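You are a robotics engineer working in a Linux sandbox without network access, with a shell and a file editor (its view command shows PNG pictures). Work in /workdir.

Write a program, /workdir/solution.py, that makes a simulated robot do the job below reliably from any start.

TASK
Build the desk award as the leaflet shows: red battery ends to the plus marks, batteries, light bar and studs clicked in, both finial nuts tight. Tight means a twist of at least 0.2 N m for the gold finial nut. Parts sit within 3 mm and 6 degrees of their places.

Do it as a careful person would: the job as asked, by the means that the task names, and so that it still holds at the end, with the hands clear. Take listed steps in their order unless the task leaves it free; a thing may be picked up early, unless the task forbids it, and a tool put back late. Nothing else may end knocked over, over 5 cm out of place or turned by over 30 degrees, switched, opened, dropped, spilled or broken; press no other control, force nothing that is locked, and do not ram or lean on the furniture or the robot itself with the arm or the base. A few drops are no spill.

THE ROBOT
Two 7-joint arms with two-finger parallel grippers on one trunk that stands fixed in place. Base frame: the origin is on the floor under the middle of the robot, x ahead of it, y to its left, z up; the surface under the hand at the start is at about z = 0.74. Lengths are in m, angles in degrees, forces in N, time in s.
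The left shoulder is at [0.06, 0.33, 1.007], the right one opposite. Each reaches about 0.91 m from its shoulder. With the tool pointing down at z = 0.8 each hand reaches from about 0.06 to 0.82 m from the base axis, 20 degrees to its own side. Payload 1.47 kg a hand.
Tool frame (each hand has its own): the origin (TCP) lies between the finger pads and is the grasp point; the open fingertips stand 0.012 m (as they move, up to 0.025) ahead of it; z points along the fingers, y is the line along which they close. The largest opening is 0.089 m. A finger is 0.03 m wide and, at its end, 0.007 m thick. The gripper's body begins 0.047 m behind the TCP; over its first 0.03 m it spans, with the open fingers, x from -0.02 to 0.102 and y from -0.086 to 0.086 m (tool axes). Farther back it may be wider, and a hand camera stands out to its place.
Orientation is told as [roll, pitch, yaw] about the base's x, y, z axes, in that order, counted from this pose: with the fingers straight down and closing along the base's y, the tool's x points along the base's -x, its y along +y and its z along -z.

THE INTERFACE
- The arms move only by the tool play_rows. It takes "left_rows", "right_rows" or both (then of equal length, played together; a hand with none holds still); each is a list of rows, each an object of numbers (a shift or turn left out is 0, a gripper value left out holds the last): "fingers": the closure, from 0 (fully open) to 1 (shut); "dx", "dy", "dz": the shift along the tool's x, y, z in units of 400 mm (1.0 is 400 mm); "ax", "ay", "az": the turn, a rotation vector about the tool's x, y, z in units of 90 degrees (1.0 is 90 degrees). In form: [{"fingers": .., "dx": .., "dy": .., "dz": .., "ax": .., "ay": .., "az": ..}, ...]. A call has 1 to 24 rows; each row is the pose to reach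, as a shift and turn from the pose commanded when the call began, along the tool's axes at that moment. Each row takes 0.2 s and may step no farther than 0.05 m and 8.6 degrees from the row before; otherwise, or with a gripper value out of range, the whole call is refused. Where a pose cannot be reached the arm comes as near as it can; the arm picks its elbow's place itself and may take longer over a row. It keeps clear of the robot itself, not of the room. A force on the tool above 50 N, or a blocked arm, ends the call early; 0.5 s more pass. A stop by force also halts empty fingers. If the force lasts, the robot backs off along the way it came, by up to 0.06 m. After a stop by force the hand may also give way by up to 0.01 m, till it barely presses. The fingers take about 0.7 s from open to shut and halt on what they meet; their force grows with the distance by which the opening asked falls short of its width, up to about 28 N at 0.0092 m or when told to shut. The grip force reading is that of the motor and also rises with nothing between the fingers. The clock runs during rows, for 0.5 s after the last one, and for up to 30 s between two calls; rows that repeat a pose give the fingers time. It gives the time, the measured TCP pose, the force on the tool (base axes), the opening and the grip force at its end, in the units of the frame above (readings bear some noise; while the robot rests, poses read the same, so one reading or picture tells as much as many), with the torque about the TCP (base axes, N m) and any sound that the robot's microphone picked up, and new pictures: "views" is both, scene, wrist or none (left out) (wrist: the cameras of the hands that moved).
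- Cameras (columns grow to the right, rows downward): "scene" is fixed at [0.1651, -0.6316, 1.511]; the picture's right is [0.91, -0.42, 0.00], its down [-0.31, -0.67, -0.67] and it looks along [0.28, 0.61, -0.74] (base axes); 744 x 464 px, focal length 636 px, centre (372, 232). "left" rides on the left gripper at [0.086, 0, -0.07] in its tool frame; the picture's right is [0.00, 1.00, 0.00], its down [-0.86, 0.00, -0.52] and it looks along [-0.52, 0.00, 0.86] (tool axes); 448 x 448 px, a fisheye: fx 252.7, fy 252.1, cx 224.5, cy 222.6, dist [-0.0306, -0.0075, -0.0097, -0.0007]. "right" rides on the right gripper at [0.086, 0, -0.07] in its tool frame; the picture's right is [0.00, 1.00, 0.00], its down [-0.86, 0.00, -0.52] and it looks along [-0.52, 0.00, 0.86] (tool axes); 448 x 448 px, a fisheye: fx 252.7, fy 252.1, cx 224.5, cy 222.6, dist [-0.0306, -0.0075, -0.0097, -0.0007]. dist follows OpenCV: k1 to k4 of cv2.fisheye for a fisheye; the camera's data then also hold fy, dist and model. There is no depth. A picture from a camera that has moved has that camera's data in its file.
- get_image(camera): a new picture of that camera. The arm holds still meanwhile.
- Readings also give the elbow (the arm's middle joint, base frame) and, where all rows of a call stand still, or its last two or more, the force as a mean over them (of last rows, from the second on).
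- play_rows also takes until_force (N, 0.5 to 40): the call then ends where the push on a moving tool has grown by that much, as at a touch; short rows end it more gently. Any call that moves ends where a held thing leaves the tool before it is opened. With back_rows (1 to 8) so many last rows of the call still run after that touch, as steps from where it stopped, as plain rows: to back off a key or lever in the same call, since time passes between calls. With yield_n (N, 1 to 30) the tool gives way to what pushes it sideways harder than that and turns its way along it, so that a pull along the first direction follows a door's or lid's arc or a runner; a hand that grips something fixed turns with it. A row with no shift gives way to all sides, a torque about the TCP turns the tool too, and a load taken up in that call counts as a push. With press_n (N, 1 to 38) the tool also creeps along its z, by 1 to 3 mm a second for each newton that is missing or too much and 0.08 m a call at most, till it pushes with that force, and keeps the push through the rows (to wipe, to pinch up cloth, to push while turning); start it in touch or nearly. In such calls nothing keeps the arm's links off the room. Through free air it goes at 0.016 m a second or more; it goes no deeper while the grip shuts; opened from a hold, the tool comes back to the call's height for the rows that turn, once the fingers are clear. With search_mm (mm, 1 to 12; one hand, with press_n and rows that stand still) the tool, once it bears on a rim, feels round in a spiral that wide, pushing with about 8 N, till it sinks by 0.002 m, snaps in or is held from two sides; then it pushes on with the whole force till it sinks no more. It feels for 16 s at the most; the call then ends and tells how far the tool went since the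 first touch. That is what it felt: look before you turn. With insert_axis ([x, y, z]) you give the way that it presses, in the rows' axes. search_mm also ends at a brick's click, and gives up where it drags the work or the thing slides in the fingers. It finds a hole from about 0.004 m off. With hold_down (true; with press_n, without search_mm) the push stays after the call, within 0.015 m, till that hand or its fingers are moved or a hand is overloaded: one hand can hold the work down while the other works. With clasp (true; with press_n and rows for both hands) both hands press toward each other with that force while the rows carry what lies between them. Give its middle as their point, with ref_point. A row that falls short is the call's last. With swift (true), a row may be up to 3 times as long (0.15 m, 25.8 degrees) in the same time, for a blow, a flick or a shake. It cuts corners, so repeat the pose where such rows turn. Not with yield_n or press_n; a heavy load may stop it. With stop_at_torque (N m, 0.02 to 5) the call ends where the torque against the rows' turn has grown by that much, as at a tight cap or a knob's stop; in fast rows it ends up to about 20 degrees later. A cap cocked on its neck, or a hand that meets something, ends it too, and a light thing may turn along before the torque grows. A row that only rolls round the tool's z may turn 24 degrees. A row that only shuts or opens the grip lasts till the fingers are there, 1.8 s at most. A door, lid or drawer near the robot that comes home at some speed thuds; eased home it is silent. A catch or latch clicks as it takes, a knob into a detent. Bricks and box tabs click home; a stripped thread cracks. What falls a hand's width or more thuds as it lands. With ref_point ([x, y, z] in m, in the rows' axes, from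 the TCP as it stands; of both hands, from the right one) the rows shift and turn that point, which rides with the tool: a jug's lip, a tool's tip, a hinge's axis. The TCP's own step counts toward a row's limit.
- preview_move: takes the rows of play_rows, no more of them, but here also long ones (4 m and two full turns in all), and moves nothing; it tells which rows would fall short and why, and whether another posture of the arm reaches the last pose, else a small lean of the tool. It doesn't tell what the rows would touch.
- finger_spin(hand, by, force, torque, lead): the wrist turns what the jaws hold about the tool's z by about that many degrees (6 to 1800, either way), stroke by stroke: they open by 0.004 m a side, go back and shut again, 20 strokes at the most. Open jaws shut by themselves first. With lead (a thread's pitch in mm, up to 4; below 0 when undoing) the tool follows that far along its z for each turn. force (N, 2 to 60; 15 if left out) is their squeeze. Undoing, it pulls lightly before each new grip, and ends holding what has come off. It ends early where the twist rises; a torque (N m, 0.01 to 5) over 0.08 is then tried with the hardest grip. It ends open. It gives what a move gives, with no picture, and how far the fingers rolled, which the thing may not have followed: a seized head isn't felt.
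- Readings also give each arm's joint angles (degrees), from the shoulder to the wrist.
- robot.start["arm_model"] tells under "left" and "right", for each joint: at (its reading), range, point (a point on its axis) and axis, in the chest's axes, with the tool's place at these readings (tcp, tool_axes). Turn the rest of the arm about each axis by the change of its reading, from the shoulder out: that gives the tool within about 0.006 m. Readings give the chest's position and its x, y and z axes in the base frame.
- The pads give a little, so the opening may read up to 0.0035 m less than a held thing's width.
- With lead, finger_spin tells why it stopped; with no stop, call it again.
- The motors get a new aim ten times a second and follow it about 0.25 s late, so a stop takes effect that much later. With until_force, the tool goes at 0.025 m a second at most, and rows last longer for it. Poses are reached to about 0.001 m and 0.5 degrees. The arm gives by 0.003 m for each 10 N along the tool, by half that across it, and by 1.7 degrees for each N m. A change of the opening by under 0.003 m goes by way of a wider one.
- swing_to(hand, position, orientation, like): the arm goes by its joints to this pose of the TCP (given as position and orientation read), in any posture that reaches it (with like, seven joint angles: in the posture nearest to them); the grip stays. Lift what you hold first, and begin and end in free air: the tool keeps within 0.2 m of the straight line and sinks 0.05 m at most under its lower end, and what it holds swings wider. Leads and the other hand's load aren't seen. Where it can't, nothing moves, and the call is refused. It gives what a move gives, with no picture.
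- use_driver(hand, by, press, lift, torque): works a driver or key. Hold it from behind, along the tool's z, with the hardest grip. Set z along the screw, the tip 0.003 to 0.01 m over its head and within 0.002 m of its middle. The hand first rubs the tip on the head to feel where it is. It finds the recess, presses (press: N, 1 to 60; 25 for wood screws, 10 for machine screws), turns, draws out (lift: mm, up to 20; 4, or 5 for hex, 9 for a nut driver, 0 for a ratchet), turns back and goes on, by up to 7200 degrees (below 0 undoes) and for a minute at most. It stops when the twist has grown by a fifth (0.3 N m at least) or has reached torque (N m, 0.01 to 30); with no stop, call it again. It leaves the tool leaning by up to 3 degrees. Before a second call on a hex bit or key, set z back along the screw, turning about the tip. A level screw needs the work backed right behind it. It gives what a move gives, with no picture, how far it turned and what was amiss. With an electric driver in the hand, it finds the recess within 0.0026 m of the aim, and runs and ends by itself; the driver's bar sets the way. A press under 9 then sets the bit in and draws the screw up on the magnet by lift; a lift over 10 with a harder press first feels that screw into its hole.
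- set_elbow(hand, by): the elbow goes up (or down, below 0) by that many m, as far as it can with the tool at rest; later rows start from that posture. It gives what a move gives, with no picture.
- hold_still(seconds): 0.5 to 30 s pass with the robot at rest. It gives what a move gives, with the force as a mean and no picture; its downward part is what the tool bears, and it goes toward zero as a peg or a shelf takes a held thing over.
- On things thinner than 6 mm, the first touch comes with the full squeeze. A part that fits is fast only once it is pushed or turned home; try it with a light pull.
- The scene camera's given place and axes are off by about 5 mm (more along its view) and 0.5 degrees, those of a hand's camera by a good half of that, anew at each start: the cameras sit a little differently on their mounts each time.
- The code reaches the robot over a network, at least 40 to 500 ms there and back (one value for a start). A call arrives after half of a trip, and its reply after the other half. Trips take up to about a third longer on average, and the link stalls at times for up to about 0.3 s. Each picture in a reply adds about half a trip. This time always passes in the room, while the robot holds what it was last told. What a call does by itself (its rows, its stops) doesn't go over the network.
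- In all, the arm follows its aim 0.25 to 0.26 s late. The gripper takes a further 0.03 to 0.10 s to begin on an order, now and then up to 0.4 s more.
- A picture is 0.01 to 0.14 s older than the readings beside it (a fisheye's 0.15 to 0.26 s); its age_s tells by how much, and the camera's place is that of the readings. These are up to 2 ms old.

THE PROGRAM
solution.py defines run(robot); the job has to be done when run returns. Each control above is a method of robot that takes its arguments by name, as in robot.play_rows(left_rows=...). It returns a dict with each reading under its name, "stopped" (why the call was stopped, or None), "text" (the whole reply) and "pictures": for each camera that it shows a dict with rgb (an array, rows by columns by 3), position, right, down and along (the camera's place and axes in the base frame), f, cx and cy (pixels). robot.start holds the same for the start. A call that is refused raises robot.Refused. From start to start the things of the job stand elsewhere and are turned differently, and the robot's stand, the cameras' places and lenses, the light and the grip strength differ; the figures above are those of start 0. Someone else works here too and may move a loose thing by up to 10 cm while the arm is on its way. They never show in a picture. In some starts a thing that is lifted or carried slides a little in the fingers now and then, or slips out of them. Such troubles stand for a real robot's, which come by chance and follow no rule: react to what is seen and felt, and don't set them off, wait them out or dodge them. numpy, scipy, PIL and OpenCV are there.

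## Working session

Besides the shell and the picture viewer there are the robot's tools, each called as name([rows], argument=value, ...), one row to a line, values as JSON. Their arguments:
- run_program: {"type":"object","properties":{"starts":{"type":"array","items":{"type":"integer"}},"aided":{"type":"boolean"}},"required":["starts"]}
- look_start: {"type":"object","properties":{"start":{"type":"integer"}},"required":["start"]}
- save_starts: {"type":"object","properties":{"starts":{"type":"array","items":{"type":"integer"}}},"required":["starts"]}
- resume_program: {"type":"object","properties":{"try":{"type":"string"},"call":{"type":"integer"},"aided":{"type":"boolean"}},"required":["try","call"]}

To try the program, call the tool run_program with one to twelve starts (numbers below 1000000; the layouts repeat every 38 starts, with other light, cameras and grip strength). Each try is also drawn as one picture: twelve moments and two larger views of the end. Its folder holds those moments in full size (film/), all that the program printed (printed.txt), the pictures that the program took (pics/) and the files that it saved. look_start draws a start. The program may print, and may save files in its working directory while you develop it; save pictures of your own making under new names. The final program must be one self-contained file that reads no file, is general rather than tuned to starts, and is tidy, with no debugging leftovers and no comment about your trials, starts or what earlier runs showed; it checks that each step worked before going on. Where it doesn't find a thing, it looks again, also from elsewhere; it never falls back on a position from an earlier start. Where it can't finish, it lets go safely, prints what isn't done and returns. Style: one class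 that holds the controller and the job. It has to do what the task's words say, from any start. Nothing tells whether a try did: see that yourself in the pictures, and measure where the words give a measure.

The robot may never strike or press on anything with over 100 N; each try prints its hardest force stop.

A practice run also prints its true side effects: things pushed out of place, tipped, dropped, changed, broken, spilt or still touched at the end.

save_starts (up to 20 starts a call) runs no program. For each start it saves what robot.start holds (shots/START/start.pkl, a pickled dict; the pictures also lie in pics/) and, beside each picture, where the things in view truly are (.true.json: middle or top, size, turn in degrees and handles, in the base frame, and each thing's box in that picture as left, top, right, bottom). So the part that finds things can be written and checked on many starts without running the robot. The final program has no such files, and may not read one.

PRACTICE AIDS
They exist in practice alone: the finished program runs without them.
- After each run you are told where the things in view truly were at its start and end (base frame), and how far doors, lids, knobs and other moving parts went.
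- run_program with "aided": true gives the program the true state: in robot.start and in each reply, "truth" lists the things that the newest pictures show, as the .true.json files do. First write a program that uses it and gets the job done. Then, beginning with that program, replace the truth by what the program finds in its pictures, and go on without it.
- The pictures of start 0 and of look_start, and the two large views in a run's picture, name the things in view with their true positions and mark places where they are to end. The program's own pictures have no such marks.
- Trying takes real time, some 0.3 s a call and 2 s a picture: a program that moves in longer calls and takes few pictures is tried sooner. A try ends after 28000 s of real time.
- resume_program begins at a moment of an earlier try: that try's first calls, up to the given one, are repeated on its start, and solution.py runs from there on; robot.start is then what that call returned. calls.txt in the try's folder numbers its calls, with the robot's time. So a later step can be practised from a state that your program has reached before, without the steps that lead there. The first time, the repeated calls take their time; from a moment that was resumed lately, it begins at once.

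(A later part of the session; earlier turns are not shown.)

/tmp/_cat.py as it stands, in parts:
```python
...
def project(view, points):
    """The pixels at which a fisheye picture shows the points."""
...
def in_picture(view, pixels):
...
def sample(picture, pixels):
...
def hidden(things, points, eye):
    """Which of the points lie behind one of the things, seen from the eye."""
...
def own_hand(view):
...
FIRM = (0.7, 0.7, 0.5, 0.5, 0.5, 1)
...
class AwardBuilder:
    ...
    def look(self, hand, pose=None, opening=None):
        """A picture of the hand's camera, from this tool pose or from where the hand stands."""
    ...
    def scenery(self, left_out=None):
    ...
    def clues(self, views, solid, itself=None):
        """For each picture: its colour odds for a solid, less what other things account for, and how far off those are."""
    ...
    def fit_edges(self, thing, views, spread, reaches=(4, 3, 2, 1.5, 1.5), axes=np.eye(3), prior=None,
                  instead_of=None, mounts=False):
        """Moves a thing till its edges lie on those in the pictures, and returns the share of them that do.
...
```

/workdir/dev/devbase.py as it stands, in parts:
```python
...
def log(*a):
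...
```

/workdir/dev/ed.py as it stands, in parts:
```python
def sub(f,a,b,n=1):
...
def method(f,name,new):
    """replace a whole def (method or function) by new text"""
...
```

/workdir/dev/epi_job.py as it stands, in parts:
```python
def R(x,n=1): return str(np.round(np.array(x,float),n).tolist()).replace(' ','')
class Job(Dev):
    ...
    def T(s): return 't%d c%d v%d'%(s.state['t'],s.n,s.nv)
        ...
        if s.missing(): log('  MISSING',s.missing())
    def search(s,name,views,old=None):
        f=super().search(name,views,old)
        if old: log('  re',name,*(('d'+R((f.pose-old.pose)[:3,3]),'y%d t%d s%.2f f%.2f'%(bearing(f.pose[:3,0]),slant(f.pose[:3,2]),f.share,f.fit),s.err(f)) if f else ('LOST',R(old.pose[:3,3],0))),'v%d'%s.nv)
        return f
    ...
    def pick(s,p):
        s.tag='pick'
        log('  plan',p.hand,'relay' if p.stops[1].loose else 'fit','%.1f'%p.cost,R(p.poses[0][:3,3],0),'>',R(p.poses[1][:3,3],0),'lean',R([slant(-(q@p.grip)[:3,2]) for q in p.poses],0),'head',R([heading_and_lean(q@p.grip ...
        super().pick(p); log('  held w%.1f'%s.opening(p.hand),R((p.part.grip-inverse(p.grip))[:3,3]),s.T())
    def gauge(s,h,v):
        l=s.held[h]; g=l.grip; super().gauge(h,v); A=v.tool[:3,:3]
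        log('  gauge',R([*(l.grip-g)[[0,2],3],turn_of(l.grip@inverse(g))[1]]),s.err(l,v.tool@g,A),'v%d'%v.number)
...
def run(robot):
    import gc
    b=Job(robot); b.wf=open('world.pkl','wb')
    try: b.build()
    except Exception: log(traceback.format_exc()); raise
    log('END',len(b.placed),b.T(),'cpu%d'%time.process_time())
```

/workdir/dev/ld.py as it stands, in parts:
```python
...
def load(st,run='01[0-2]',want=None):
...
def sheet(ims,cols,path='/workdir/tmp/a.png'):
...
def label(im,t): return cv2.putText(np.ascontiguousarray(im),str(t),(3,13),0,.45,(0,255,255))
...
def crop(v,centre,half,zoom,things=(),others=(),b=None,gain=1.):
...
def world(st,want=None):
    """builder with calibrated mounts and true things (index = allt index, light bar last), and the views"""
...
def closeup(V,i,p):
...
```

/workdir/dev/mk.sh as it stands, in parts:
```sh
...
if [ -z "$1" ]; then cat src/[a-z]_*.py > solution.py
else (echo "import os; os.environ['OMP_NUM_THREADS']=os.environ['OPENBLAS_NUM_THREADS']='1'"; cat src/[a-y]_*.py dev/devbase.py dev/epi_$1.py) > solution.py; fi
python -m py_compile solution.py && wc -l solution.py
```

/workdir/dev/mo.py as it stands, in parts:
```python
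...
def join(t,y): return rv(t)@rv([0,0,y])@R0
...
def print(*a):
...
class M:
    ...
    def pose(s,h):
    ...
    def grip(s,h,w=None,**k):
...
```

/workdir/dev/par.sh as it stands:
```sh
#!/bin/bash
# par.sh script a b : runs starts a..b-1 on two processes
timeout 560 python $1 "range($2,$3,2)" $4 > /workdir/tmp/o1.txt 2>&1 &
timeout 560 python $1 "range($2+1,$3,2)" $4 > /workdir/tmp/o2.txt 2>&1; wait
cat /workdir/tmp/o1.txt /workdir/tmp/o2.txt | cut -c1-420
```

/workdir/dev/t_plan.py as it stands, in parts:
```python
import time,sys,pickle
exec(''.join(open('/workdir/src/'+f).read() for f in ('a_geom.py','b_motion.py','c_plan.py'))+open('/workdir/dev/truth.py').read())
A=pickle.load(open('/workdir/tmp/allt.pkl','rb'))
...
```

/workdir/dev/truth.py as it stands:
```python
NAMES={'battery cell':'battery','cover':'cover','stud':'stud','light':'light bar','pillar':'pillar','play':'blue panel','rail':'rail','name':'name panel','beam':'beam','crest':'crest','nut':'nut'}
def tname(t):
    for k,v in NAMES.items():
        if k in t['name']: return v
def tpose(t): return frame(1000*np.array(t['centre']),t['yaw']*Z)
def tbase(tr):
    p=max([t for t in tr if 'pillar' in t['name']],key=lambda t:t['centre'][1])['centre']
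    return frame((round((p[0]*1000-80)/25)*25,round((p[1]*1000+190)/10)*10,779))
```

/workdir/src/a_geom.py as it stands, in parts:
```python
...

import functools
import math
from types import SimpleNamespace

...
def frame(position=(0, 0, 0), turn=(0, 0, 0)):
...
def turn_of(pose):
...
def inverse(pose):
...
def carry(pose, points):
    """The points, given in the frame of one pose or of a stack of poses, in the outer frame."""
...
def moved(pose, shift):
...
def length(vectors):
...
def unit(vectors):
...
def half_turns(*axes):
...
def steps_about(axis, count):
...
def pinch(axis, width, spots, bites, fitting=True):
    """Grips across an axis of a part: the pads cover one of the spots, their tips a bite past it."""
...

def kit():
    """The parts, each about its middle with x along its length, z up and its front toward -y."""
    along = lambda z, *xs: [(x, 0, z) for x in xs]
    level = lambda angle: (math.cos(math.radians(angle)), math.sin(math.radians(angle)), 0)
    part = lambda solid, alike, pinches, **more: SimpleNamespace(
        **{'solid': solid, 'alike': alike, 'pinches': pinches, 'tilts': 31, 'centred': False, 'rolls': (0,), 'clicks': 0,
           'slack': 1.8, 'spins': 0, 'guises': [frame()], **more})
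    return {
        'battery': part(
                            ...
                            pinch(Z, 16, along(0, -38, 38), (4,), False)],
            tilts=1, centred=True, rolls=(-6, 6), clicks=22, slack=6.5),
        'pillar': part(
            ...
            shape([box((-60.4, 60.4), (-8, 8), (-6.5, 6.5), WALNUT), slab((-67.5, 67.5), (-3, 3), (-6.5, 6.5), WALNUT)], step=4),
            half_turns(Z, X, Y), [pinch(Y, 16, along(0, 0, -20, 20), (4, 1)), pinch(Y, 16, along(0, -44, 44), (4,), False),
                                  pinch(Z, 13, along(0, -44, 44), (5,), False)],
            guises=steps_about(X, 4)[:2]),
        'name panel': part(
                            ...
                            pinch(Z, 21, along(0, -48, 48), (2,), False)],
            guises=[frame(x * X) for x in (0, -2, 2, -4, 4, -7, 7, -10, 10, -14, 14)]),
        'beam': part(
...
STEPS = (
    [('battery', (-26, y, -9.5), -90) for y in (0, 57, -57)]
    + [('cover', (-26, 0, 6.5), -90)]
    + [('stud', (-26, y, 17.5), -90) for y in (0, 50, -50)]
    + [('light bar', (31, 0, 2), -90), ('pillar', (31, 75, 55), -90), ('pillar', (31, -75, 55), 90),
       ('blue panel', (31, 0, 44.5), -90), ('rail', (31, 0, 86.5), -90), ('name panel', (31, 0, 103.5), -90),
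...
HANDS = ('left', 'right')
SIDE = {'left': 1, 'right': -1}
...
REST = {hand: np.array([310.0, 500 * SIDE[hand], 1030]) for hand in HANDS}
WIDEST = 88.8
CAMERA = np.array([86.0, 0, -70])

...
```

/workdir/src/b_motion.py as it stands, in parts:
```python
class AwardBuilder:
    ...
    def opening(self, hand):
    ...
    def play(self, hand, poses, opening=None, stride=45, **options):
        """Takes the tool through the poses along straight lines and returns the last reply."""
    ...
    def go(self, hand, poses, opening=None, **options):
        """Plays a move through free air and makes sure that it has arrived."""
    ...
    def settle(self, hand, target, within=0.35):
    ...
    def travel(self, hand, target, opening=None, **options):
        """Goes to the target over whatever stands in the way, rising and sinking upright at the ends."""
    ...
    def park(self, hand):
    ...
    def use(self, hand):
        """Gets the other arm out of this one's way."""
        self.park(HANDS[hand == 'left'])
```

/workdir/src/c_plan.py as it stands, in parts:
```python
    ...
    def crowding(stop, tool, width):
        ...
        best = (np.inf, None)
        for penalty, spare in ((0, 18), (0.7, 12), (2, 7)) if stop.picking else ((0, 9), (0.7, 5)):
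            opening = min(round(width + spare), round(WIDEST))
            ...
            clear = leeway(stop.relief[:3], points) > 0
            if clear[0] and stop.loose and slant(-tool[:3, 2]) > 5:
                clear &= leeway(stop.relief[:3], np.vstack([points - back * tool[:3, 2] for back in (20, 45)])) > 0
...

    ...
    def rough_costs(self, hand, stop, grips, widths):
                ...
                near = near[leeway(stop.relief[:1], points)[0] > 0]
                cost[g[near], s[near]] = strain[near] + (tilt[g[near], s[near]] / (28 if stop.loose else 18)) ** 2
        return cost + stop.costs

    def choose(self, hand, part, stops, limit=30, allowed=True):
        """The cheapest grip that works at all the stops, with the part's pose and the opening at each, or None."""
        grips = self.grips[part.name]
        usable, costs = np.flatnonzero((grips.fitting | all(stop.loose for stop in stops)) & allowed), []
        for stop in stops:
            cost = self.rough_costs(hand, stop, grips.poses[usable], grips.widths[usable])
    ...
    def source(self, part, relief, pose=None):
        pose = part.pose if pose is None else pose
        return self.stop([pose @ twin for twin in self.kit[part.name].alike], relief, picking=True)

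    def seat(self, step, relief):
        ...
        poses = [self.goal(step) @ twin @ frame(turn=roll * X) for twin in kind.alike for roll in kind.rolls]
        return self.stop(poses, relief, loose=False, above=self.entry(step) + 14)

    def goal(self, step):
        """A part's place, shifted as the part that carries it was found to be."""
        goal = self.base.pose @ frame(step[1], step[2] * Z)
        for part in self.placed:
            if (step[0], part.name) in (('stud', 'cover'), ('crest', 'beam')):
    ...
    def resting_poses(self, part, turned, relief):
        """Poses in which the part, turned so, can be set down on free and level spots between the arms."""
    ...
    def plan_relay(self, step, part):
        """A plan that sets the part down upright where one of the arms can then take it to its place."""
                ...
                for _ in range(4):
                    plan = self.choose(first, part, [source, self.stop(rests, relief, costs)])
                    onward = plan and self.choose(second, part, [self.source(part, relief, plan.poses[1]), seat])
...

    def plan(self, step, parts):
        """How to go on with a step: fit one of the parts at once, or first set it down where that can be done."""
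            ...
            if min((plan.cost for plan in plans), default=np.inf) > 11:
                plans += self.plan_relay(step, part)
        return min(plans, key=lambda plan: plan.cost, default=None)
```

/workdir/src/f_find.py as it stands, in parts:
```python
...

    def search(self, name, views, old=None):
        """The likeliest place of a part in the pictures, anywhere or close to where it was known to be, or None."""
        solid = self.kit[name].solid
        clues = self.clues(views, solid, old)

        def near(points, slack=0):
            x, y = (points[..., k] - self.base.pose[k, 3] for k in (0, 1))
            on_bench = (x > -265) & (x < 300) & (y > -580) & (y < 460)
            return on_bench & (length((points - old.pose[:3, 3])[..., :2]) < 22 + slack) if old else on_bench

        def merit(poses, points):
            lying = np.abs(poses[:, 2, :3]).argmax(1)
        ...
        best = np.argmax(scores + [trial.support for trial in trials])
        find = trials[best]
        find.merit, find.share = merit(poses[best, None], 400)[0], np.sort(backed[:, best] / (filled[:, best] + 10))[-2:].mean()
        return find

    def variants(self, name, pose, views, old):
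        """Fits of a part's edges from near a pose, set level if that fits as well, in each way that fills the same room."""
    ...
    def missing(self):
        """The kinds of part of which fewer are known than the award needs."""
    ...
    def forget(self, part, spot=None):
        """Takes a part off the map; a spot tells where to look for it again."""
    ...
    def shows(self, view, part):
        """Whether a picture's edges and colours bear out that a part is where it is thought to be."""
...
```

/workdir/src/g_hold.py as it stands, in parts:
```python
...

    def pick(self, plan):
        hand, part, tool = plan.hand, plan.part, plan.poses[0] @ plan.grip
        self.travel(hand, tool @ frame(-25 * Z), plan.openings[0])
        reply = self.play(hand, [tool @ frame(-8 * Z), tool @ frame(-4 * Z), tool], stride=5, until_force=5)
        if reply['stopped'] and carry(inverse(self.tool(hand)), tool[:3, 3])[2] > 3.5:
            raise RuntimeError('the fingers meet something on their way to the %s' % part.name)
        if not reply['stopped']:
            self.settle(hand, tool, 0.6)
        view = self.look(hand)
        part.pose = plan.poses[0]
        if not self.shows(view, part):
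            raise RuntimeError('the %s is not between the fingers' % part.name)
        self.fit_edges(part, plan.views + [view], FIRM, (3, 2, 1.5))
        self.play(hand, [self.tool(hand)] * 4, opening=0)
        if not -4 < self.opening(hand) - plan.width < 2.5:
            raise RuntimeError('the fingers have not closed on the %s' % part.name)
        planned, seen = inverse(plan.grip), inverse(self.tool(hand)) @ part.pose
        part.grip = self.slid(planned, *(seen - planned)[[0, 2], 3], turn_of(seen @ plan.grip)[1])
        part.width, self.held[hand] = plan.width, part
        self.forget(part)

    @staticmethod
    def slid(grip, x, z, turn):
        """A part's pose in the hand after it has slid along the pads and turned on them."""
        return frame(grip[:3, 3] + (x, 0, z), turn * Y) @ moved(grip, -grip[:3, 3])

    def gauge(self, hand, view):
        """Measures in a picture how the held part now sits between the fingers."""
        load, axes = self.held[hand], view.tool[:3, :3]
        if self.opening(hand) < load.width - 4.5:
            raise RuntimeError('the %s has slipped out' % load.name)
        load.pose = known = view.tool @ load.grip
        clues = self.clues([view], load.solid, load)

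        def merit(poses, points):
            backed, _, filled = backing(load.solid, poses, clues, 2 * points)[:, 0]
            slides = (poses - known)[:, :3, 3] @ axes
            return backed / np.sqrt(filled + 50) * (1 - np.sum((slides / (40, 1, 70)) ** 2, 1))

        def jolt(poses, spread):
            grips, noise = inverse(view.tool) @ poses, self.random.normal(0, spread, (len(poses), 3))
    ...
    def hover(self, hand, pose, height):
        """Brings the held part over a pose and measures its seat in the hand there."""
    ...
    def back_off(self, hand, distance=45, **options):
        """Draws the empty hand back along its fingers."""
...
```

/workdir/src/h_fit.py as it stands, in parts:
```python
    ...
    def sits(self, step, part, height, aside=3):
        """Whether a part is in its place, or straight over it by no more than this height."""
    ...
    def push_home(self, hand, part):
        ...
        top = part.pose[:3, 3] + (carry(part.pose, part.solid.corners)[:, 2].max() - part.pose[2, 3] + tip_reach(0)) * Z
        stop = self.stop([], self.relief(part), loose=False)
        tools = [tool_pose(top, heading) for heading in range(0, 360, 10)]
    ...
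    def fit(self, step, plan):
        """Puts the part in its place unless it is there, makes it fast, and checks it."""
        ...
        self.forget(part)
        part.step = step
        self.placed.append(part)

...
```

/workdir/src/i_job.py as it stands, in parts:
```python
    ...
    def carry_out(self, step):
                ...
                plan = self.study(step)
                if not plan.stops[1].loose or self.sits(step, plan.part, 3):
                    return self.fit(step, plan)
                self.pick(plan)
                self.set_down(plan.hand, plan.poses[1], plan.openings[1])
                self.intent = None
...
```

View /workdir/tmp/a.png

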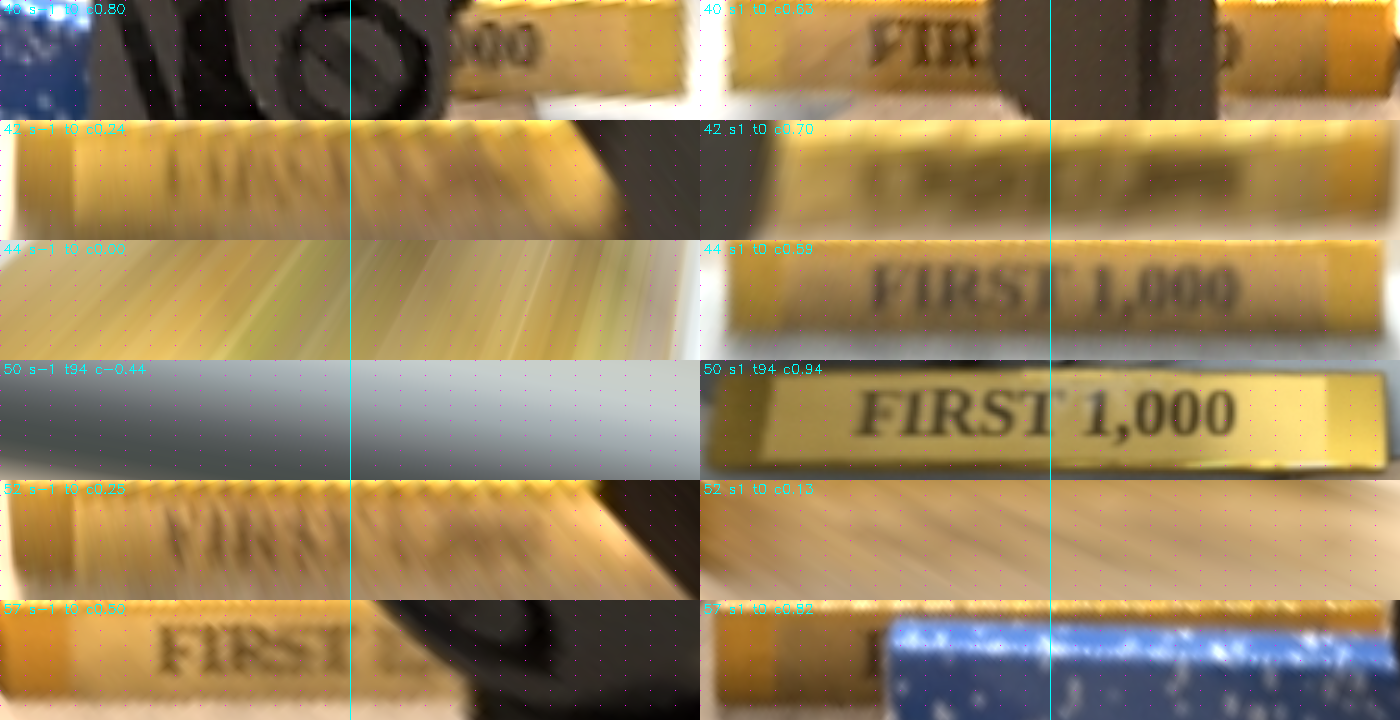

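```bash
cd /workdir; python - <<'E'
exec(open('dev/ed.py').read())
sub('a_geom.py','''def kit():
''','''def marks(normal, spots, aside, contrast, weight):
    """Spots on the face with this normal that are darker, by at least the contrast, than the places aside from them."""
    return SimpleNamespace(normal=normal, points=np.array(spots) + np.outer([0, *aside], X)[:, None], contrast=contrast, weight=weight)


def kit():
''')
sub('a_geom.py',"'guises': [frame()], **more})","'guises': [frame()], 'flips': [], 'marks': [], **more})")
sub('a_geom.py',"""tilts=1, centred=True, rolls=(-6, 6), clicks=22, slack=6.5),""","""tilts=1, centred=True, rolls=(-6, 6), clicks=22, slack=6.5, guises=[frame(x * X) for x in (0, -14, 14)],
            flips=steps_about(X, 4), marks=[marks(Z, along(8, *range(-42, 43, 14)), (-6, 6), 0.02, 1)]),""")
sub('a_geom.py',"""            half_turns(Z, X, Y), [pinch(Y, 16""","""            half_turns(Z), [pinch(Y, 16""")
sub('a_geom.py',"""                                  pinch(Z, 13, along(0, -44, 44), (5,), False)],
            guises=steps_about(X, 4)[:2]),""","""                            pinch(Z, 13, along(0, -44, 44), (5,), False)],
            guises=steps_about(X, 4)[:2], flips=half_turns(X)),""")
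sub('a_geom.py',"""-10, 10, -14, 14)]),""","""-10, 10, -14, 14)], flips=half_turns(X),
            marks=[marks(y * Y, [(3.5 * y, 3 * y, z) for z in (-2, 0, 2, 4)], [-7 * y], 0.03, 0.35) for y in (-1, 1)]),""")
sub('f_find.py','''        find = trials[best]
''','''        find = self.right_way_up(trials[best], views, old)
''')
sub('f_find.py','''    def variants(self''','''    def right_way_up(self, find, views, old):
        """Tells by its marks which way up a part lies; failing those it stands upright or has tipped off the mat's front edge."""
        kind, start = self.kit[find.name], find.pose
        if kind.flips:
            find.pose = max((start @ flip for flip in kind.flips),
                            key=lambda pose: self.marking(kind, pose, views) + 0.4 * pose[2, 2] ** 3 - 0.2 * pose[0, 2])
            if find.pose[:3, 2] @ start[:3, 2] < 0.9:
                self.fit_edges(find, views, find.spread, (2, 1.5), instead_of=old)
        return find

    def marking(self, kind, pose, views):
        """Positive where a picture shows a part's marks as this pose has them, negative where all that face them don't."""
        verdicts = []
        for view, face in itertools.product(views, kind.marks):
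            eye, points = view.pose[:3, 3], carry(pose, face.points.reshape(-1, 3)).reshape(face.points.shape)
            pixels = project(view, points)
            seen = in_picture(view, pixels).all(0) & ~hidden([own_hand(view)], points[0], eye)
            if unit(eye - pose[:3, 3]) @ pose[:3, :3] @ face.normal > 0.3 and seen.mean() > 0.5:
                blue = np.log(sample(view.smooth, pixels[:, seen])[..., 2] + 12)
                verdicts.append(face.weight * np.clip(np.median(blue[1:].min(0) - blue[0]) / face.contrast - 1, -1, 1))
        return max(verdicts, default=0)

    def variants(self''')
sub('a_geom.py','import functools\n','import functools\nimport itertools\n')
E
cat > dev/t_lb3.py <<'E'
exec(open('/workdir/dev/ld.py').read())
for st in eval(sys.argv[1]):
    b,V=world(st); T=b.loose; b.loose=[SimpleNamespace(name=n,solid=b.kit[n].solid,pose=p) for n,p in pickle.load(open('/workdir/tmp/found%d.pkl'%st,'rb'))]
    old=[p for p in b.loose if p.name=='light bar']; b.loose=[p for p in b.loose if p.name!='light bar']
    U=[v for v in V if v.tag in('survey','base')]; out=['%d L%d'%(st,st%38)]; k=b.kit['light bar']
    for _ in range(2):
        f=b.search('light bar',U)
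        out.append('%s up%s s%.2f f%.2f'%(f.pose[:3,3].round().astype(int).tolist(),f.pose[:3,2].round(1).tolist(),f.share,f.fit))
    k.marks[0].weight=100; k.marks[0].contrast=1e0
    out.append(str([round(b.marking(k,f.pose@q,U)+100) for q in k.flips])); k.marks[0].weight=1; k.marks[0].contrast=.02
    if old and length(old[0].pose[:3,3]-f.pose[:3,3])>3: out.append('OLD%s'%old[0].pose[:3,3].round())
    print(' | '.join(out),flush=True)
E
dev/par.sh dev/t_lb3.py 38 76 | sort -n
```

```text
38 L0 | [295, 159, 757] up[0.0, 0.0, 1.0] s0.83 f0.74 | [295, 159, 757] up[0.0, 0.0, 1.0] s0.81 f0.74 | [37, 100, 100, 0]
39 L1 | [228, -88, 757] up[0.0, -0.0, 1.0] s0.79 f0.81 | [228, -88, 757] up[0.0, -0.0, 1.0] s0.80 f0.81 | [38, 100, 100, 0]
40 L2 | [600, 72, 757] up[-0.0, 0.0, 1.0] s0.77 f0.79 | [600, 72, 757] up[-0.0, 0.0, 1.0] s0.74 f0.79 | [37, 0, 100, 0]
41 L3 | [238, 158, 757] up[0.0, 0.0, 1.0] s0.79 f0.84 | [238, 158, 757] up[0.0, 0.0, 1.0] s0.78 f0.84 | [36, 2, 100, 100]
42 L4 | [567, 131, 757] up[0.0, -0.0, 1.0] s0.79 f0.85 | [567, 131, 757] up[0.0, -0.0, 1.0] s0.81 f0.85 | [46, 0, 100, 1]
43 L5 | [292, 15, 748] up[-1.0, -0.1, 0.0] s0.70 f0.79 | [292, 15, 748] up[-1.0, -0.1, 0.0] s0.82 f0.79 | [100, 100, 0, 0]
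44 L6 | [383, 183, 757] up[0.0, -0.0, 1.0] s0.73 f0.79 | [383, 183, 757] up[0.0, -0.0, 1.0] s0.73 f0.79 | [34, 1, 100, 100]
45 L7 | [291, -117, 748] up[-1.0, -0.2, 0.0] s0.87 f0.84 | [291, -117, 748] up[-1.0, -0.2, 0.0] s0.75 f0.84 | [100, 0, 0, 100]
46 L8 | [495, 214, 757] up[0.0, -0.0, 1.0] s0.77 f0.66 | [495, 214, 757] up[0.0, -0.0, 1.0] s0.77 f0.66 | [26, 0, 100, 0]
47 L9 | [407, -37, 757] up[-0.0, -0.0, 1.0] s0.80 f0.84 | [407, -37, 757] up[-0.0, -0.0, 1.0] s0.80 f0.84 | [47, 0, 100, 100]
48 L10 | [192, -35, 748] up[-1.0, 0.1, 0.0] s0.87 f0.91 | [192, -35, 748] up[-1.0, 0.1, 0.0] s0.87 f0.91 | [100, 100, 0, 0]
49 L11 | [551, -211, 757] up[0.0, -0.0, 1.0] s0.79 f0.79 | [551, -211, 757] up[0.0, -0.0, 1.0] s0.79 f0.79 | [58, 0, 100, 0]
50 L12 | [274, 140, 757] up[0.0, 0.0, 1.0] s0.68 f0.77 | [274, 140, 757] up[0.0, 0.0, 1.0] s0.65 f0.77 | [33, 100, 100, 0]
51 L13 | [396, 30, 757] up[0.0, -0.0, 1.0] s0.79 f0.80 | [396, 30, 757] up[-0.0, -0.0, 1.0] s0.87 f0.80 | [31, 100, 100, 1]
52 L14 | [244, 80, 757] up[0.0, 0.0, 1.0] s0.81 f0.81 | [244, 80, 757] up[0.0, 0.0, 1.0] s0.78 f0.81 | [33, 100, 100, 0]
53 L15 | [244, 125, 757] up[0.0, 0.0, 1.0] s0.77 f0.69 | [244, 125, 757] up[0.0, 0.0, 1.0] s0.78 f0.69 | [34, 100, 100, 0]
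54 L16 | [345, -70, 757] up[0.0, 0.0, 1.0] s0.69 f0.71 | [345, -70, 757] up[0.0, 0.0, 1.0] s0.71 f0.71 | [30, 0, 100, 100]
55 L17 | [268, -78, 757] up[0.0, 0.0, 1.0] s0.71 f0.84 | [268, -78, 757] up[0.0, 0.0, 1.0] s0.73 f0.84 | [35, 0, 100, 100]
56 L18 | [299, -290, 757] up[0.0, -0.0, 1.0] s0.75 f0.73 | [299, -290, 757] up[0.0, 0.0, 1.0] s0.70 f0.73 | [39, 0, 100, 100]
57 L19 | [511, 331, 757] up[-0.0, 0.0, 1.0] s0.77 f0.72 | [511, 331, 757] up[-0.0, 0.0, 1.0] s0.77 f0.72 | [35, 0, 100, 100]
58 L20 | [375, 321, 757] up[0.0, -0.0, 1.0] s0.74 f0.65 | [375, 321, 757] up[0.0, -0.0, 1.0] s0.75 f0.65 | [16, 0, 100, 100]
59 L21 | [346, -21, 757] up[0.0, -0.0, 1.0] s0.83 f0.69 | [346, -21, 757] up[0.0, -0.0, 1.0] s0.80 f0.69 | [37, 100, 100, 0]
60 L22 | [301, 187, 748] up[-0.0, -0.0, 1.0] s0.76 f0.71 | [301, 187, 748] up[-0.0, -0.0, 1.0] s0.89 f0.70 | [25, 100, 100, 1]
61 L23 | [254, -113, 748] up[0.0, -0.0, 1.0] s0.77 f0.76 | [254, -113, 748] up[0.0, -0.0, 1.0] s0.86 f0.74 | [33, 100, 100, 4]
62 L24 | [381, -40, 757] up[0.0, -0.0, 1.0] s0.75 f0.73 | [381, -40, 757] up[0.0, -0.0, 1.0] s0.75 f0.73 | [36, 1, 100, 0]
63 L25 | [394, 9, 757] up[-0.0, -0.0, 1.0] s0.85 f0.76 | [394, 9, 757] up[-0.0, -0.0, 1.0] s0.85 f0.76 | [47, 0, 100, 0]
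64 L26 | [244, 186, 757] up[0.0, 0.0, 1.0] s0.75 f0.88 | [244, 186, 757] up[0.0, 0.0, 1.0] s0.75 f0.88 | [43, 100, 100, 2]
65 L27 | [246, -19, 757] up[0.0, -0.0, 1.0] s0.79 f0.72 | [246, -19, 757] up[0.0, -0.0, 1.0] s0.79 f0.72 | [43, 100, 100, 0]
66 L28 | [244, 137, 748] up[-1.0, -0.2, 0.0] s0.75 f0.82 | [244, 137, 748] up[-1.0, -0.2, 0.0] s0.76 f0.82 | [100, 100, 1, 0]
67 L29 | [315, 169, 757] up[0.0, -0.0, 1.0] s0.74 f0.84 | [315, 169, 757] up[0.0, -0.0, 1.0] s0.74 f0.84 | [50, 100, 100, 0]
68 L30 | [380, -177, 757] up[0.0, 0.0, 1.0] s0.80 f0.81 | [380, -177, 757] up[0.0, 0.0, 1.0] s0.80 f0.81 | [55, 0, 100, 0]
69 L31 | [527, 189, 757] up[-0.0, 0.0, 1.0] s0.83 f0.81 | [527, 189, 757] up[0.0, -0.0, 1.0] s0.84 f0.80 | [31, 0, 100, 0]
70 L32 | [394, 30, 757] up[0.0, 0.0, 1.0] s0.78 f0.80 | [394, 30, 757] up[0.0, 0.0, 1.0] s0.78 f0.80 | [39, 0, 100, 100]
71 L33 | [394, -29, 757] up[-0.0, 0.0, 1.0] s0.77 f0.68 | [394, -29, 757] up[-0.0, 0.0, 1.0] s0.77 f0.68 | [38, 0, 100, 100]
72 L34 | [245, 80, 757] up[0.0, 0.0, 1.0] s0.84 f0.78 | [245, 80, 757] up[0.0, 0.0, 1.0] s0.83 f0.79 | [37, 100, 100, 0]
73 L35 | [517, 172, 757] up[-0.0, 0.0, 1.0] s0.81 f0.74 | [517, 172, 757] up[-0.0, 0.0, 1.0] s0.78 f0.74 | [47, 100, 100, 0]
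74 L36 | [431, 299, 757] up[0.0, -0.0, 1.0] s0.78 f0.68 | [431, 299, 757] up[0.0, -0.0, 1.0] s0.78 f0.68 | [26, 1, 100, 0]
75 L37 | [245, 79, 757] up[-0.0, -0.0, 1.0] s0.80 f0.77 | [245, 79, 757] up[0.0, -0.0, 1.0] s0.69 f0.78 | [34, 100, 100, 0]
```

```bash
cd /workdir; python - <<'E'
exec(open('dev/ed.py').read())
sub('a_geom.py','(-6, 6), 0.02, 1)','(-6, 6), 0.08, 1)')
sub('a_geom.py','[-7 * y], 0.03, 0.35)','[-7 * y], 0.05, 0.35)')
sub('a_geom.py',"WIDEST = 88.8\n","OTHER = {'left': 'right', 'right': 'left'}\nMEETING = (420, 0, 1000)\nWIDEST = 88.8\n")
sub('b_motion.py',"self.park(HANDS[hand == 'left'])","self.park(OTHER[hand])")
# --- search with decoys
sub('f_find.py','def search(self, name, views, old=None):','def search(self, name, views, old=None, decoy=None):')
sub('f_find.py','''        clues = self.clues(views, solid, old)

        def near(points, slack=0):
            x, y = (points[..., k] - self.base.pose[k, 3] for k in (0, 1))
            on_bench = (x > -265) & (x < 300) & (y > -580) & (y < 460)
''','''        clues = self.clues(views, solid, old)

        def near(points, slack=0):
            x, y = (points[..., k] - self.base.pose[k, 3] for k in (0, 1))
            on_bench = (x > -265) & (x < 300) & (y > -580) & (y < 460)
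            if decoy:
                return on_bench & (length(points - decoy.pose[:3, 3]) > 50)
''')
method('f_find.py','gather','''
    def discover(self, name, views):
        """A part of this kind that is not yet known and that colours and edges both bear out, or None."""
        find = None
        for attempt in range(3):
            find = self.search(name, views, decoy=find if attempt == 2 else None)
            if not find or find.share < 0.4:
                return None
            if find.fit > 0.45:
                return find
        return None

    def gather(self, views):
        """Searches the pictures for the missing parts; where two claim the same spot, the better backed one gets it."""
        finds = {}
        while True:
            finds.update({name: self.discover(name, views) for name in self.missing() if name not in finds})
            if not any(finds.values()):
                return
            best = finds.pop(max(filter(None, finds.values()), key=lambda find: find.merit * find.fit).name)
            self.loose.append(best)
            room = carry(best.pose, best.solid.edge[::3])
            finds = {name: find for name, find in finds.items()
                     if not find or length(room[:, None] - carry(find.pose, find.solid.edge[::9])).min() > 12}
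''')
sub('dev/epi_job.py',"def search(s,name,views,old=None):\n        f=super().search(name,views,old)","def search(s,name,views,old=None,decoy=None):\n        f=super().search(name,views,old,decoy)")
# --- planner
method('c_plan.py','stop','''
    @staticmethod
    def stop(poses, relief, kind, costs=0, allowed=True, above=45):
        """A place to 'take' a part, 'rest' it, 'offer' it to the other hand or 'fit' it: its poses there and what stands near."""
        return SimpleNamespace(poses=np.array(poses), relief=relief, kind=kind, costs=costs, allowed=allowed, above=above)
''')
sub('c_plan.py','if stop.picking else',"if stop.kind == 'take' else")
sub('c_plan.py','if clear[0] and stop.loose and',"if clear[0] and stop.kind != 'fit' and")
sub('c_plan.py','(28 if stop.loose else 18)',"(18 if stop.kind == 'fit' else 28)")
sub('c_plan.py','def choose(self, hand, part, stops, limit=30, allowed=True):','def choose(self, hand, part, stops, limit=30):')
sub('c_plan.py','''        usable, costs = np.flatnonzero((grips.fitting | all(stop.loose for stop in stops)) & allowed), []
''','''        usable, costs = np.flatnonzero((grips.fitting | (stops[-1].kind != 'fit')) & stops[-1].allowed), []
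''')
sub('c_plan.py',"relief, picking=True)","relief, 'take')")
sub('c_plan.py',"relief, loose=False, above=","relief, 'fit', above=")
sub('c_plan.py',"self.stop(rests, relief, costs)","self.stop(rests, relief, 'rest', costs)")
sub('h_fit.py',"self.stop([], self.relief(part), loose=False)","self.stop([], self.relief(part), 'fit')")
method('c_plan.py','goal','''
    def goal(self, step):
        return self.base.pose @ frame(step[1], step[2] * Z)
''')
sub('h_fit.py',"        part.step = step\n","")
sub('c_plan.py','''    def plan(self, step, parts):''','''    def plan_offer(self, part):
        """Plans that hold a long part out by one end, so that the other hand can take it a quarter turn further round."""
        grips, relief = self.grips[part.name].poses, self.relief(part)
        by_an_end = (np.abs(grips[:, 0, 3]) > 32) & (np.abs(grips[:, 0, 2]) < 0.2) & (grips[:, 2, 2] > -0.5)
        plans = []
        for hand in HANDS:
            poses = [frame(MEETING, SIDE[hand] * roll * X) @ twin for roll in (45, 135) for twin in half_turns(Z)]
            offer = self.stop(poses, relief, 'offer', np.array([3, 3, 9, 9]), by_an_end, 0)
            plans.append(self.choose(hand, part, [self.source(part, relief), offer]))
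        return list(filter(None, plans))

    def plan_taking(self, offer):
        """A plan for the other hand to take an offered part by its free end and set it down, or None."""
        grips, relief, pose = self.grips[offer.part.name].poses, self.relief(), offer.poses[1]
        turned = frame(turn=-45 * SIDE[offer.hand] * X) @ moved(pose, -pose[:3, 3])
        apart = (np.abs(grips[:, 0, 3] - offer.grip[0, 3]) > 62) & (grips[:, :3, 2] @ turned[2, :3] < -0.98)
        rests = self.resting_poses(offer.part, turned, relief)
        return self.choose(OTHER[offer.hand], offer.part, [self.stop([pose], relief, 'take', above=0),
                                                           self.stop(rests, relief, 'rest', allowed=apart)])

    def plan(self, step, parts):''')
sub('c_plan.py','''                plans += self.plan_relay(step, part)
''','''                plans += self.plan_relay(step, part)
        for part in parts:
            if not plans and abs(part.pose[2, 0]) < 0.5 and part.pose[2, 2] < 0.7:
                plans += self.plan_offer(part)
''')
# --- execution
method('g_hold.py','pick','''
    def pick(self, plan):
        hand, part, tool = plan.hand, plan.part, plan.poses[0] @ plan.grip
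        self.travel(hand, tool @ frame(-25 * Z), plan.openings[0])
        view = self.reach_round(plan)
        part.pose = plan.poses[0]
        if not self.shows(view, part):
            raise RuntimeError('the %s is not between the fingers' % part.name)
        self.fit_edges(part, plan.views + [view], FIRM, (3, 2, 1.5))
        self.grasp(plan)
        self.forget(part)

    def reach_round(self, plan):
        """Slides the open fingers gently round the part and returns a picture from there."""
        hand, tool = plan.hand, plan.poses[0] @ plan.grip
        reply = self.play(hand, [tool @ frame(-8 * Z), tool @ frame(-4 * Z), tool], stride=5, until_force=5)
        if reply['stopped'] and carry(inverse(self.tool(hand)), tool[:3, 3])[2] > 3.5:
            raise RuntimeError('the fingers meet something on their way to the %s' % plan.part.name)
        if not reply['stopped']:
            self.settle(hand, tool, 0.6)
        return self.look(hand)

    def grasp(self, plan):
        hand, part = plan.hand, plan.part
        self.play(hand, [self.tool(hand)] * 4, opening=0)
        if not -4 < self.opening(hand) - plan.width < 2.5:
            raise RuntimeError('the fingers have not closed on the %s' % part.name)
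        planned, seen = inverse(plan.grip), inverse(self.tool(hand)) @ part.pose
        part.grip = self.slid(planned, *(seen - planned)[[0, 2], 3], turn_of(seen @ plan.grip)[1])
        part.width, self.held[hand] = plan.width, part

    def hand_over(self, offer):
        """Passes the held part to the other hand and returns that hand's plan."""
        giver, part, taking = offer.hand, offer.part, self.plan_taking(offer)
        if not taking:
            raise RuntimeError('the %s cannot be passed on' % part.name)
        self.hover(giver, offer.poses[1], 0)
        self.settle(giver, offer.poses[1] @ inverse(part.grip), 0.6)
        tool = taking.poses[0] @ taking.grip
        try:
            self.travel(taking.hand, tool @ frame(-70 * Z), taking.openings[0])
            self.go(taking.hand, [tool @ frame(-25 * Z)] * 2, stride=15)
            part.pose = self.tool(giver) @ part.grip
            self.fit_edges(part, [self.reach_round(taking)], FIRM, (3, 2, 1.5))
            self.grasp(taking)
        except RuntimeError:
            self.withdraw(taking.hand, taking.openings[0])
            raise
        self.held[giver], self.intent = None, taking
        taking.poses[0], taking.openings[0] = taking.poses[1], taking.openings[1]
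        self.withdraw(giver, offer.openings[1] + 8)
        return taking

    def withdraw(self, hand, opening):
        self.play(hand, [self.tool(hand)] * 4, opening)
        self.back_off(hand, 70)
        self.park(hand)
''')
sub('i_job.py','''                if not plan.stops[1].loose or self.sits(step, plan.part, 3):
                    return self.fit(step, plan)
                self.pick(plan)
''','''                if plan.stops[1].kind == 'fit' or self.sits(step, plan.part, 3):
                    return self.fit(step, plan)
                self.pick(plan)
                if plan.stops[1].kind == 'offer':
                    plan = self.hand_over(plan)
''')
sub('dev/epi_job.py',"'relay' if p.stops[1].loose else 'fit'","p.stops[1].kind.replace('rest','relay')")
sub('dev/epi_job.py',"    def gauge(s,h,v):","""    def hand_over(s,o):
        s.tag='pass'; t=super().hand_over(o)
        log('  passed w%.1f'%s.opening(t.hand),R((t.part.grip-inverse(t.grip))[:3,3]),'>',R(t.poses[1][:3,3],0),'grip',R(t.grip[:3,3],0),s.T()); return t
    def reach_round(s,p):
        try: return super().reach_round(p)
        finally:
            d=carry(inverse(s.tool(p.hand)),(p.poses[0]@p.grip)[:3,3])
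            if length(d)>1: log('  reach short',R(d),'F',R(s.state[p.hand+'_wrist_force'],0),'c%d'%s.n)
    def gauge(s,h,v):""")
sub('dev/epi_job.py',"    b=Job(robot);","    if 'ONLY' in globals(): STEPS[:]=[STEPS[k] for k in ONLY]\n    b=Job(robot);")
sub('dev/mk.sh',"dev/epi_$1.py)","dev/epi_$1.py; [ -n \"$2\" ] && echo \"ONLY=$2\")")
E
cat > dev/t_refine.py <<'E'
exec(open('/workdir/dev/ld.py').read())
for st in eval(sys.argv[1]):
    b,V=world(st); T=b.loose; b.loose=[]
    U=[v for v in V if v.tag in('survey','base')]; b.gather(U); out=['%d'%st,str(b.missing())]
    for i,t in enumerate(T):
        U=closeup(V,i,t); c=[p for p in b.loose if p.name==t.name and length(p.pose[:3,3]-t.pose[:3,3])<30]
        if len(U)<2 or not c: continue
        old=min(c,key=lambda p:length(p.pose[:3,3]-t.pose[:3,3])); f=b.search(t.name,U,old); old.pose=f.pose
        if not(f.share>-.1 and f.fit>.3 and f.share+f.fit>.65) or not b.shows(U[-1],old): out.append('%s s%.2f f%.2f shows%d'%(t.name,f.share,f.fit,b.shows(U[-1],old)))
        if t.name in('rail','name panel') and f.pose[2,2]<.9: out.append('%s up%s true tilt %d'%(t.name,f.pose[:3,2].round(2),t.t['tilt']))
    print(' | '.join(out),flush=True)
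    pickle.dump([(p.name,p.pose) for p in b.loose],open('/workdir/tmp/fine%d.pkl'%st,'wb'))
E
dev/par.sh dev/t_refine.py 38 76 | sort -n | grep -v '^[0-9]* | \[\]$'; ls tmp/fine* | wc -l
```

```text
38 | ['rail']
39 | ['rail', 'crest']
40 | ['pillar', 'rail']
41 | ['rail']
42 | ['pillar', 'rail', 'crest']
43 | ['pillar', 'rail']
44 | ['rail']
45 | ['pillar', 'rail']
46 | ['pillar', 'rail']
47 | ['pillar', 'rail']
49 | ['pillar', 'rail']
50 | ['pillar', 'rail'] | name panel up[-0.96  0.2  -0.21] true tilt 106
51 | ['pillar', 'rail']
52 | ['pillar', 'rail']
53 | ['rail']
54 | ['pillar', 'rail'] | stud s0.50 f0.32 shows0
55 | ['pillar', 'rail'] | stud s0.05 f0.48 shows0
56 | ['pillar'] | beam s-0.05 f0.05 shows0
57 | ['pillar', 'rail']
58 | ['pillar', 'rail']
59 | ['rail']
60 | ['pillar', 'rail'] | battery s0.50 f0.61 shows0
61 | ['pillar', 'rail'] | cover s-0.15 f0.08 shows0
62 | ['pillar', 'rail']
63 | ['pillar', 'rail']
64 | ['rail']
65 | ['pillar', 'rail']
66 | ['pillar', 'rail']
67 | ['pillar', 'rail']
68 | ['rail'] | battery s-0.02 f0.41 shows0
69 | ['pillar', 'rail']
70 | ['pillar', 'rail']
71 | ['pillar', 'rail']
72 | ['rail']
73 | ['pillar', 'rail']
74 | ['pillar', 'rail']
75 | ['pillar', 'rail']
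38
```

```bash
cd /workdir; python - <<'E'
exec(open('dev/ed.py').read())
method('f_find.py','discover','')
method('f_find.py','gather','''
    def gather(self, views):
        """Searches the pictures for the missing parts; where two claim the same spot, the better backed one gets it."""
        finds, second_looks = {}, [False, True]
        while True:
            finds.update({name: self.search(name, views) for name in self.missing() if name not in finds})
            coloured = [find for find in finds.values() if find and find.share > 0.4]
            sound = [find for find in coloured if find.fit > 0.45]
            if sound:
                best = finds.pop(max(sound, key=lambda find: find.merit * find.fit).name)
                self.loose.append(best)
                room = carry(best.pose, best.solid.edge[::3])
                finds = {name: find for name, find in finds.items()
                         if not find or length(room[:, None] - carry(find.pose, find.solid.edge[::9])).min() > 12}
            elif coloured and second_looks:
                elsewhere = second_looks.pop(0)
                finds.update({find.name: self.search(find.name, views, decoy=find if elsewhere else None) for find in coloured})
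            else:
                return
''')
E
sed -n '/def missing/,/def forget/p' src/f_find.py | head -12; dev/par.sh dev/t_refine.py 38 76 | sort -n | grep -v '^[0-9]* | \[\]$'; ls tmp/fine* | wc -l
```

```text
    def missing(self):
        """The kinds of part of which fewer are known than the award needs."""
        known = [part.name for part in self.loose + self.placed + [load for load in self.held.values() if load]]
        return [name for name in self.kit if known.count(name) < sum(step[0] == name for step in STEPS)]

    def gather(self, views):
        """Searches the pictures for the missing parts; where two claim the same spot, the better backed one gets it."""
        finds, second_looks = {}, [False, True]
        while True:
            finds.update({name: self.search(name, views) for name in self.missing() if name not in finds})
            coloured = [find for find in finds.values() if find and find.share > 0.4]
            sound = [find for find in coloured if find.fit > 0.45]
50 | [] | name panel up[-0.64  0.17 -0.75] true tilt 106
54 | [] | stud s0.20 f0.18 shows0
55 | [] | stud s0.09 f0.49 shows0
56 | [] | beam s0.12 f0.02 shows0
59 | [] | rail s0.08 f0.47 shows0
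61 | [] | cover s-0.17 f0.07 shows0 | rail up[-0.99 -0.11 -0.  ] true tilt 90
68 | [] | battery s-0.02 f0.41 shows0
38
```

```bash
cd /workdir; cat > dev/t_case.py <<'E'
exec(open('/workdir/dev/ld.py').read())
ims=[]
for st,name in eval(sys.argv[1]):
    b,V=world(st); T=b.loose; b.loose=[SimpleNamespace(name=n,solid=b.kit[n].solid,pose=p) for n,p in pickle.load(open('/workdir/tmp/fine%d.pkl'%st,'rb'))]
    c=[]
    for i,t in enumerate(T):
        U=closeup(V,i,t)
        if t.name!=name or len(U)<2: continue
        old=min([p for p in b.loose if p.name==name],key=lambda p:length(p.pose[:3,3]-t.pose[:3,3]))
        c.append((b.shows(U[-1],old),i,old,U))
    _,i,old,U=min(c,key=lambda x:x[:2])
    for v in U[-2:]: ims.append(label(crop(v,old.pose[:3,3],84,1.5,[old],b.scenery()),'%d %s'%(st,name)))
    if name=='name panel':
        for k in range(4):
            f=b.search(name,U,old); print(f.pose[:3,3].round(),f.pose[:3,2].round(2),'s%.2f f%.2f sup%.0f'%(f.share,f.fit,f.support),[round(b.marking(b.kit[name],f.pose@q,U),2) for q in b.kit[name].flips])
sheet(ims,6)
E
timeout 400 python dev/t_case.py "[(50,'name panel'),(54,'stud'),(55,'stud'),(59,'rail'),(68,'battery'),(56,'beam')]"
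```

```text
[244. 356. 752.] [-0.64  0.17 -0.75] s0.87 f0.55 sup42 [np.float64(0.35), np.float64(-0.35)]
[244. 356. 752.] [-0.64  0.17 -0.75] s0.87 f0.55 sup42 [np.float64(0.35), np.float64(-0.35)]
[244. 356. 752.] [-0.64  0.17 -0.75] s0.87 f0.55 sup42 [np.float64(0.35), np.float64(-0.35)]
[244. 356. 752.] [-0.64  0.17 -0.75] s0.87 f0.55 sup42 [np.float64(0.35), np.float64(-0.35)]
```

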